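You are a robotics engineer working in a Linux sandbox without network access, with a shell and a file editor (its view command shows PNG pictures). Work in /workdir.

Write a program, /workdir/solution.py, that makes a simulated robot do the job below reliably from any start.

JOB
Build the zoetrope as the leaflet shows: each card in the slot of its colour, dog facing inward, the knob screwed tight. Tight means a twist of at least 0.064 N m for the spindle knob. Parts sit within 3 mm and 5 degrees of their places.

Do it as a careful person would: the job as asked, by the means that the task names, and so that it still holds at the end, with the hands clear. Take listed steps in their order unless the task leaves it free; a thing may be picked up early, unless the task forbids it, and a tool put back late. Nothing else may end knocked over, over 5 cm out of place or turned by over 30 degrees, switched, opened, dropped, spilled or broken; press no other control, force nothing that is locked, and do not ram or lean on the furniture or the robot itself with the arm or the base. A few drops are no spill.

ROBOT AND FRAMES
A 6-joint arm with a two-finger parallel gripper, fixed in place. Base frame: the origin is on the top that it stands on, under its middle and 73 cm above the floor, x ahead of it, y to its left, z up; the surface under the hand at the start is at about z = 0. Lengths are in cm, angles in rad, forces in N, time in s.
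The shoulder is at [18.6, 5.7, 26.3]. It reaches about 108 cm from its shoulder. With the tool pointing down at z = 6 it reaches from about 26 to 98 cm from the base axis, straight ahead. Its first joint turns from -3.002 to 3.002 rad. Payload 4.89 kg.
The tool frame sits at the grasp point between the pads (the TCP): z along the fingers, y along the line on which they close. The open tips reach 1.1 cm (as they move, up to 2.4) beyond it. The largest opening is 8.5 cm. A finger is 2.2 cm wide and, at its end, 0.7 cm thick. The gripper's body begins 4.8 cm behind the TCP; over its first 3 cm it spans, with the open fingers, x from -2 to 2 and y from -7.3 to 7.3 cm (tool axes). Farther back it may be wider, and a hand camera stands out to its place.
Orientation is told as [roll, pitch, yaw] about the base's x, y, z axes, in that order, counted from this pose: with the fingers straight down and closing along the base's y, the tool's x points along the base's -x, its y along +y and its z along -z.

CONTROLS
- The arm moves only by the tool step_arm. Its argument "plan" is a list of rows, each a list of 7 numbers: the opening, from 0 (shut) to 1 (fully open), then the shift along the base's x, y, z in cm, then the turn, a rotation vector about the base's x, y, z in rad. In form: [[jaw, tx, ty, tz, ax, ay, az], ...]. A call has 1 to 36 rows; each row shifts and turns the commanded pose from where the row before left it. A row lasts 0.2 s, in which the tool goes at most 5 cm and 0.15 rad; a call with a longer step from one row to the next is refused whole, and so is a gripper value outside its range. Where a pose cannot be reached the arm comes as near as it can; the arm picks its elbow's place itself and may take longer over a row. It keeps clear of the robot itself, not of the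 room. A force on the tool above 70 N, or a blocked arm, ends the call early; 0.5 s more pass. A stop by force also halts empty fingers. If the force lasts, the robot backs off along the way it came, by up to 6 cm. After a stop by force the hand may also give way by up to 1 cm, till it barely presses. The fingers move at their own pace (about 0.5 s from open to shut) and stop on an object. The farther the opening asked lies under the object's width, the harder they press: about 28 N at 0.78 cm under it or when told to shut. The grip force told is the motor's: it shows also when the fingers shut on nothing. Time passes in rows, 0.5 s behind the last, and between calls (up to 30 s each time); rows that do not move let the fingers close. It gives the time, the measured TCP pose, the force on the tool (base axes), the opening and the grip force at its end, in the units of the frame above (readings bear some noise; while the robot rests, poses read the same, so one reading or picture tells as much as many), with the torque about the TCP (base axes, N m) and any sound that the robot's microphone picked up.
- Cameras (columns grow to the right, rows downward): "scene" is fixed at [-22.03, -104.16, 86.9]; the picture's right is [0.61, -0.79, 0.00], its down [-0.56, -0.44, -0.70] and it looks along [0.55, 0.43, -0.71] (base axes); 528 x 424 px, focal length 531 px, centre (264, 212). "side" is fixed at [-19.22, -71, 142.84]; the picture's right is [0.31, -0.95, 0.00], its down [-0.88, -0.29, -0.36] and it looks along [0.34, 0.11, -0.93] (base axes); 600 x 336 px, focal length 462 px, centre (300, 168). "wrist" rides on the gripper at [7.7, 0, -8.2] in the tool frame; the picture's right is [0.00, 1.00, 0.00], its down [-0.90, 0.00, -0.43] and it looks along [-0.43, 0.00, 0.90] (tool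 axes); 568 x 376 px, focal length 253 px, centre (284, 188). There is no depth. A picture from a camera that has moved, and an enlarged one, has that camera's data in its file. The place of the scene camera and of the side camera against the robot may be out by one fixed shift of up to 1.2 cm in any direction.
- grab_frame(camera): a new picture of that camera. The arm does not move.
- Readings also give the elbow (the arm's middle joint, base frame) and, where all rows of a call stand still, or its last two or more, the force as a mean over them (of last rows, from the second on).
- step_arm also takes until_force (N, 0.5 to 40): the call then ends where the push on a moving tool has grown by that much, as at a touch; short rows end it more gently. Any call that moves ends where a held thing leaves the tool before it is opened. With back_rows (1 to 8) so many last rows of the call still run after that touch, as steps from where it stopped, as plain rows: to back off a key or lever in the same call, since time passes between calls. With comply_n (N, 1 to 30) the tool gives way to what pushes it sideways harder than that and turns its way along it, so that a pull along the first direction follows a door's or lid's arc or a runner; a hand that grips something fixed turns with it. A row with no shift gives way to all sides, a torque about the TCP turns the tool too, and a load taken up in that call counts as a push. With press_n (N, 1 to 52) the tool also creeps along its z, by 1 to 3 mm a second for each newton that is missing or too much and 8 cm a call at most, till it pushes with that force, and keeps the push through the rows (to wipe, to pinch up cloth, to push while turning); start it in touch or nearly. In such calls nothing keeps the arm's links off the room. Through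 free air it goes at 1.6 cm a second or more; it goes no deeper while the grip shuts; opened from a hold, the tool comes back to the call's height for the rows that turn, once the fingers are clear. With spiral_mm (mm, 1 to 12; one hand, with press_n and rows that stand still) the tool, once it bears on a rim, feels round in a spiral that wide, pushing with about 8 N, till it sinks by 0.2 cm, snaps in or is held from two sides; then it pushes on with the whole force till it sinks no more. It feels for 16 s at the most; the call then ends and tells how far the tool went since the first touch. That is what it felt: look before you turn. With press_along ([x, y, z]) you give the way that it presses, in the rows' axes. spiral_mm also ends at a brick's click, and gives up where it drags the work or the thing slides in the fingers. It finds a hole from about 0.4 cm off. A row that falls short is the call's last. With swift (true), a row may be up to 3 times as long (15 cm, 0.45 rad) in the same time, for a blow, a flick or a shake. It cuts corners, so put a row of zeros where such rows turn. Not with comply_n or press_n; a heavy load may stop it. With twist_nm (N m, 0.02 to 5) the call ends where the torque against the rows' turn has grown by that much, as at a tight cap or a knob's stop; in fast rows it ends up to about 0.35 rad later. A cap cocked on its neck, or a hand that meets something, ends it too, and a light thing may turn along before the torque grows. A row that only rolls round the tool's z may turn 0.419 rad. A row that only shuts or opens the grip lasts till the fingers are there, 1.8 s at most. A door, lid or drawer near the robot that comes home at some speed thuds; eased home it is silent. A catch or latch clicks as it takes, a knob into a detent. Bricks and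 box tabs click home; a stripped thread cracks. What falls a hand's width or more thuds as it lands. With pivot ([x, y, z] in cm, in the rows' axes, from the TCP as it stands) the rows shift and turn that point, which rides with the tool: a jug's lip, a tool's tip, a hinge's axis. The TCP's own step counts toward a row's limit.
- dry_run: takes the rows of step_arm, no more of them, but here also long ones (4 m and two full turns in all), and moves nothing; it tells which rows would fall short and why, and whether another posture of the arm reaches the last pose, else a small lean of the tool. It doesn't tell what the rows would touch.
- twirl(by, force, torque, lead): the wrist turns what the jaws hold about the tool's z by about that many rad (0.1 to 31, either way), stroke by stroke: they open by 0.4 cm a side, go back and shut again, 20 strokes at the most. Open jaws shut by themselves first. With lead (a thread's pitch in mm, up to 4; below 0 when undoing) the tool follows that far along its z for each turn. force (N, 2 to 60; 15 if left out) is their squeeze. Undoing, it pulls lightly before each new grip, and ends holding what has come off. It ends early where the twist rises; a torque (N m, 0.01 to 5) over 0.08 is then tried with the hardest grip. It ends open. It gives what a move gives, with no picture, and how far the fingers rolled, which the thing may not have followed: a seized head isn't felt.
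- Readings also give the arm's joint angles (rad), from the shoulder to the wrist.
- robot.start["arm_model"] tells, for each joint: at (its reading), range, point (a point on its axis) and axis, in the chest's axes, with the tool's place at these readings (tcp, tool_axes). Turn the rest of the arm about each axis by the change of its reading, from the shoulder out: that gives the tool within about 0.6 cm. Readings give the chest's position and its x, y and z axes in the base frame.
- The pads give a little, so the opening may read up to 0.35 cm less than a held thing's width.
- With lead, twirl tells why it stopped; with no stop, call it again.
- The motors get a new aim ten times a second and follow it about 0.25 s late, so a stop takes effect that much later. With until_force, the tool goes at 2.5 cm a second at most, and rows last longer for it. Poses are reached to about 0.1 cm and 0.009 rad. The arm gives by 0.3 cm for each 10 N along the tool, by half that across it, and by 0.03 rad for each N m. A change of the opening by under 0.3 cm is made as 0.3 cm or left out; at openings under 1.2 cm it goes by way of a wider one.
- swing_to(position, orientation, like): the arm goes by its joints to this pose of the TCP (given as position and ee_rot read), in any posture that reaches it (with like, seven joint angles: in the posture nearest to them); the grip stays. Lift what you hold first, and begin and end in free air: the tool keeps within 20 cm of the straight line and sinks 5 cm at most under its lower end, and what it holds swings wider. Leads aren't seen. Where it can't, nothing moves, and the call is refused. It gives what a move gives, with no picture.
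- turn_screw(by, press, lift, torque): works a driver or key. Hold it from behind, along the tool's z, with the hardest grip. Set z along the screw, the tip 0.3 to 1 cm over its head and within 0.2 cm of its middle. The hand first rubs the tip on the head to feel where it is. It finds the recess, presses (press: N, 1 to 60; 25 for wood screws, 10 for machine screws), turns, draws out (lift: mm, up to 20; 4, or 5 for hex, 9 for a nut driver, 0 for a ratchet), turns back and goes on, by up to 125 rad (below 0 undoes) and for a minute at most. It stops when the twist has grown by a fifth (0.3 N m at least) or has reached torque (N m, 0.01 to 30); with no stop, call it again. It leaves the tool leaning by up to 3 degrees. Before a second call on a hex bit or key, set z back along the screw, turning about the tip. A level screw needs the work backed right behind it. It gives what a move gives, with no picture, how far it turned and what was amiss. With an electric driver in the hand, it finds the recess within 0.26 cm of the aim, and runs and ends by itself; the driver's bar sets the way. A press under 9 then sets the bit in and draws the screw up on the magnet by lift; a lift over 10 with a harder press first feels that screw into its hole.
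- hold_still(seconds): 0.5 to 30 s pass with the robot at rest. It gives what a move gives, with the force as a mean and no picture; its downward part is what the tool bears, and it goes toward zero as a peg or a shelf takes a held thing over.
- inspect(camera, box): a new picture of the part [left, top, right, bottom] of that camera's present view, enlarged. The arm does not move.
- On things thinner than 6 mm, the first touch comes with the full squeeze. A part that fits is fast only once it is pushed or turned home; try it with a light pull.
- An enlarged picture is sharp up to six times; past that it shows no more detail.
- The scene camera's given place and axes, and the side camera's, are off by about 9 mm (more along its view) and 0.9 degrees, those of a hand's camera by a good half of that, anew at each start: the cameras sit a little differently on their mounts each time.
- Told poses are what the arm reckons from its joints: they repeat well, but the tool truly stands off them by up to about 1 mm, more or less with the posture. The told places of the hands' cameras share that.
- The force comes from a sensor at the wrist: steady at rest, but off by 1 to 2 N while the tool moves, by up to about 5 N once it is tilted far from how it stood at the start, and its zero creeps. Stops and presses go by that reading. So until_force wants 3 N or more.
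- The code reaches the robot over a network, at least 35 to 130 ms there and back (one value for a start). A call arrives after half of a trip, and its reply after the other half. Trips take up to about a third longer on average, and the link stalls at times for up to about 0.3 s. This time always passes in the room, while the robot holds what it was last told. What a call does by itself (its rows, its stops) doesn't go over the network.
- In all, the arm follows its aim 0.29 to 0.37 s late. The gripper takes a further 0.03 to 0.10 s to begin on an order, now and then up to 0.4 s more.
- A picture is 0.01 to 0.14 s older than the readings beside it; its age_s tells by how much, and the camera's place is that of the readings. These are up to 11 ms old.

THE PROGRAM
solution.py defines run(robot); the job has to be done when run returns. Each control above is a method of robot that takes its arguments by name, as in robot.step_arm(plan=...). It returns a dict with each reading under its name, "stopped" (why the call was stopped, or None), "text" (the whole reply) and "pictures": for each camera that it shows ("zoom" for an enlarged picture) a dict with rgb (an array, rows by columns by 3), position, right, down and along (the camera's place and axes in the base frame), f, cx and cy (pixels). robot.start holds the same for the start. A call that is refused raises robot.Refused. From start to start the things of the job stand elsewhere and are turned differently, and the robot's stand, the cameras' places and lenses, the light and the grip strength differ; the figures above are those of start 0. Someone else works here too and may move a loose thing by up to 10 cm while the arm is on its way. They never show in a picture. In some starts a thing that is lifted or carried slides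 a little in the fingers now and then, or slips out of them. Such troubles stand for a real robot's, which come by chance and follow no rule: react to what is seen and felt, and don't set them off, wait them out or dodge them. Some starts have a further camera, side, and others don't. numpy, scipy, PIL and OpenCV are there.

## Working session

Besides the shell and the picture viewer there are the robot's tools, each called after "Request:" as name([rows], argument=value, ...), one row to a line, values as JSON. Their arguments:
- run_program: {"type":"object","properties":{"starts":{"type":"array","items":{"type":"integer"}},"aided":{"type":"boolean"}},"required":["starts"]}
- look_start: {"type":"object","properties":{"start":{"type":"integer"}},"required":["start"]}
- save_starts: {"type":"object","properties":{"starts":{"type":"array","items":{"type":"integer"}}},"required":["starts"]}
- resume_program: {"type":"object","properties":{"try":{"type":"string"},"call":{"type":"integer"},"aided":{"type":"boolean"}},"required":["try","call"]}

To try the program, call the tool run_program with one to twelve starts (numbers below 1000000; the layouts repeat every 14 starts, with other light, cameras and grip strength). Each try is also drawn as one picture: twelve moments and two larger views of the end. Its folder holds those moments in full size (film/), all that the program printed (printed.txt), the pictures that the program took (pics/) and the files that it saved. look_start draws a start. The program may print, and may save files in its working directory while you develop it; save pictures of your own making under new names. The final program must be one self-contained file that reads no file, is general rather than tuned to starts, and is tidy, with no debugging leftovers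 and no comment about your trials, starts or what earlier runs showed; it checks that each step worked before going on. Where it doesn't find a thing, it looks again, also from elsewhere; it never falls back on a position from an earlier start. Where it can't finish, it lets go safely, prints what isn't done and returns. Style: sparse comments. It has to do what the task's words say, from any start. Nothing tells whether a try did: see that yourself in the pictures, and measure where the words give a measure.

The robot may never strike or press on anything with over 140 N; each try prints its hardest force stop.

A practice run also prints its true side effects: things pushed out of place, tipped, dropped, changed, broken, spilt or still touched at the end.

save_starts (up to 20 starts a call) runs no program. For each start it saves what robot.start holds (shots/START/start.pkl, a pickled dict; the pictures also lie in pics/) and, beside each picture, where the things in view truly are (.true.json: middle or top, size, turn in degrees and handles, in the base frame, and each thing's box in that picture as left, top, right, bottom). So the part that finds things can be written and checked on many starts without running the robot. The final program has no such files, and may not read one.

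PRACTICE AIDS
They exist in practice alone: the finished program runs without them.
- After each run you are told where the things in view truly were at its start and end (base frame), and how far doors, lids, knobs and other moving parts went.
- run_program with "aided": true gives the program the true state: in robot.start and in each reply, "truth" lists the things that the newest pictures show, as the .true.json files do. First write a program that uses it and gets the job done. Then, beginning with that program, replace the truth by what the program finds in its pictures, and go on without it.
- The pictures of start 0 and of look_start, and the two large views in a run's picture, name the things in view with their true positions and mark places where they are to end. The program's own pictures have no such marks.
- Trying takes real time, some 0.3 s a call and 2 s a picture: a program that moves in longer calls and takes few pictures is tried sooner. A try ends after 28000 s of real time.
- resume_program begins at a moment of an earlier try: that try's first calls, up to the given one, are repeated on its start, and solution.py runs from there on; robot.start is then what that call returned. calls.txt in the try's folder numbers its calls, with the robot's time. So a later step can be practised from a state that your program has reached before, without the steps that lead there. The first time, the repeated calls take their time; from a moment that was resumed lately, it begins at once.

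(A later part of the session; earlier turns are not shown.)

View /tmp/a.png

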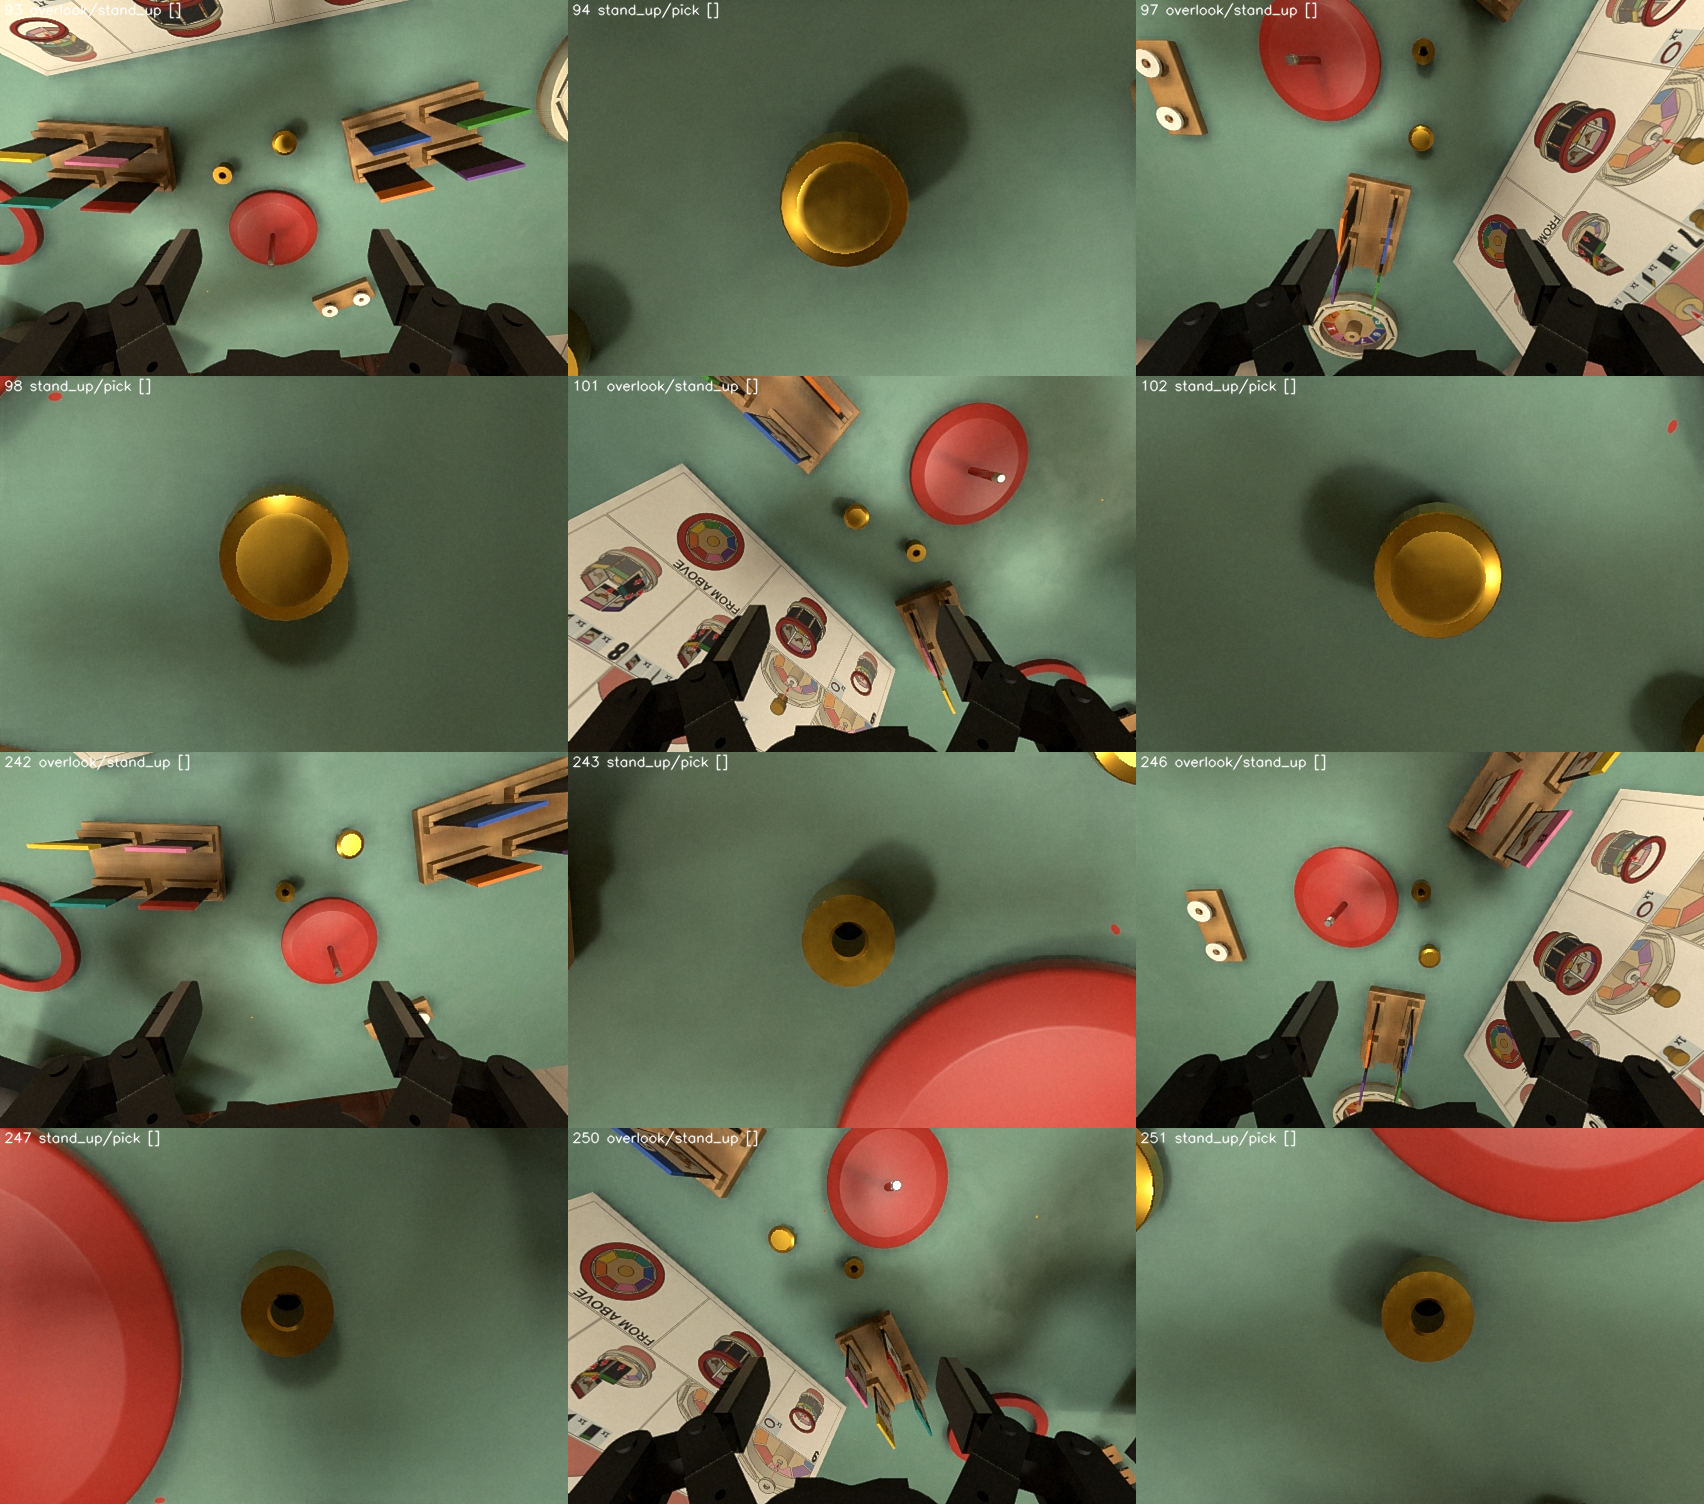

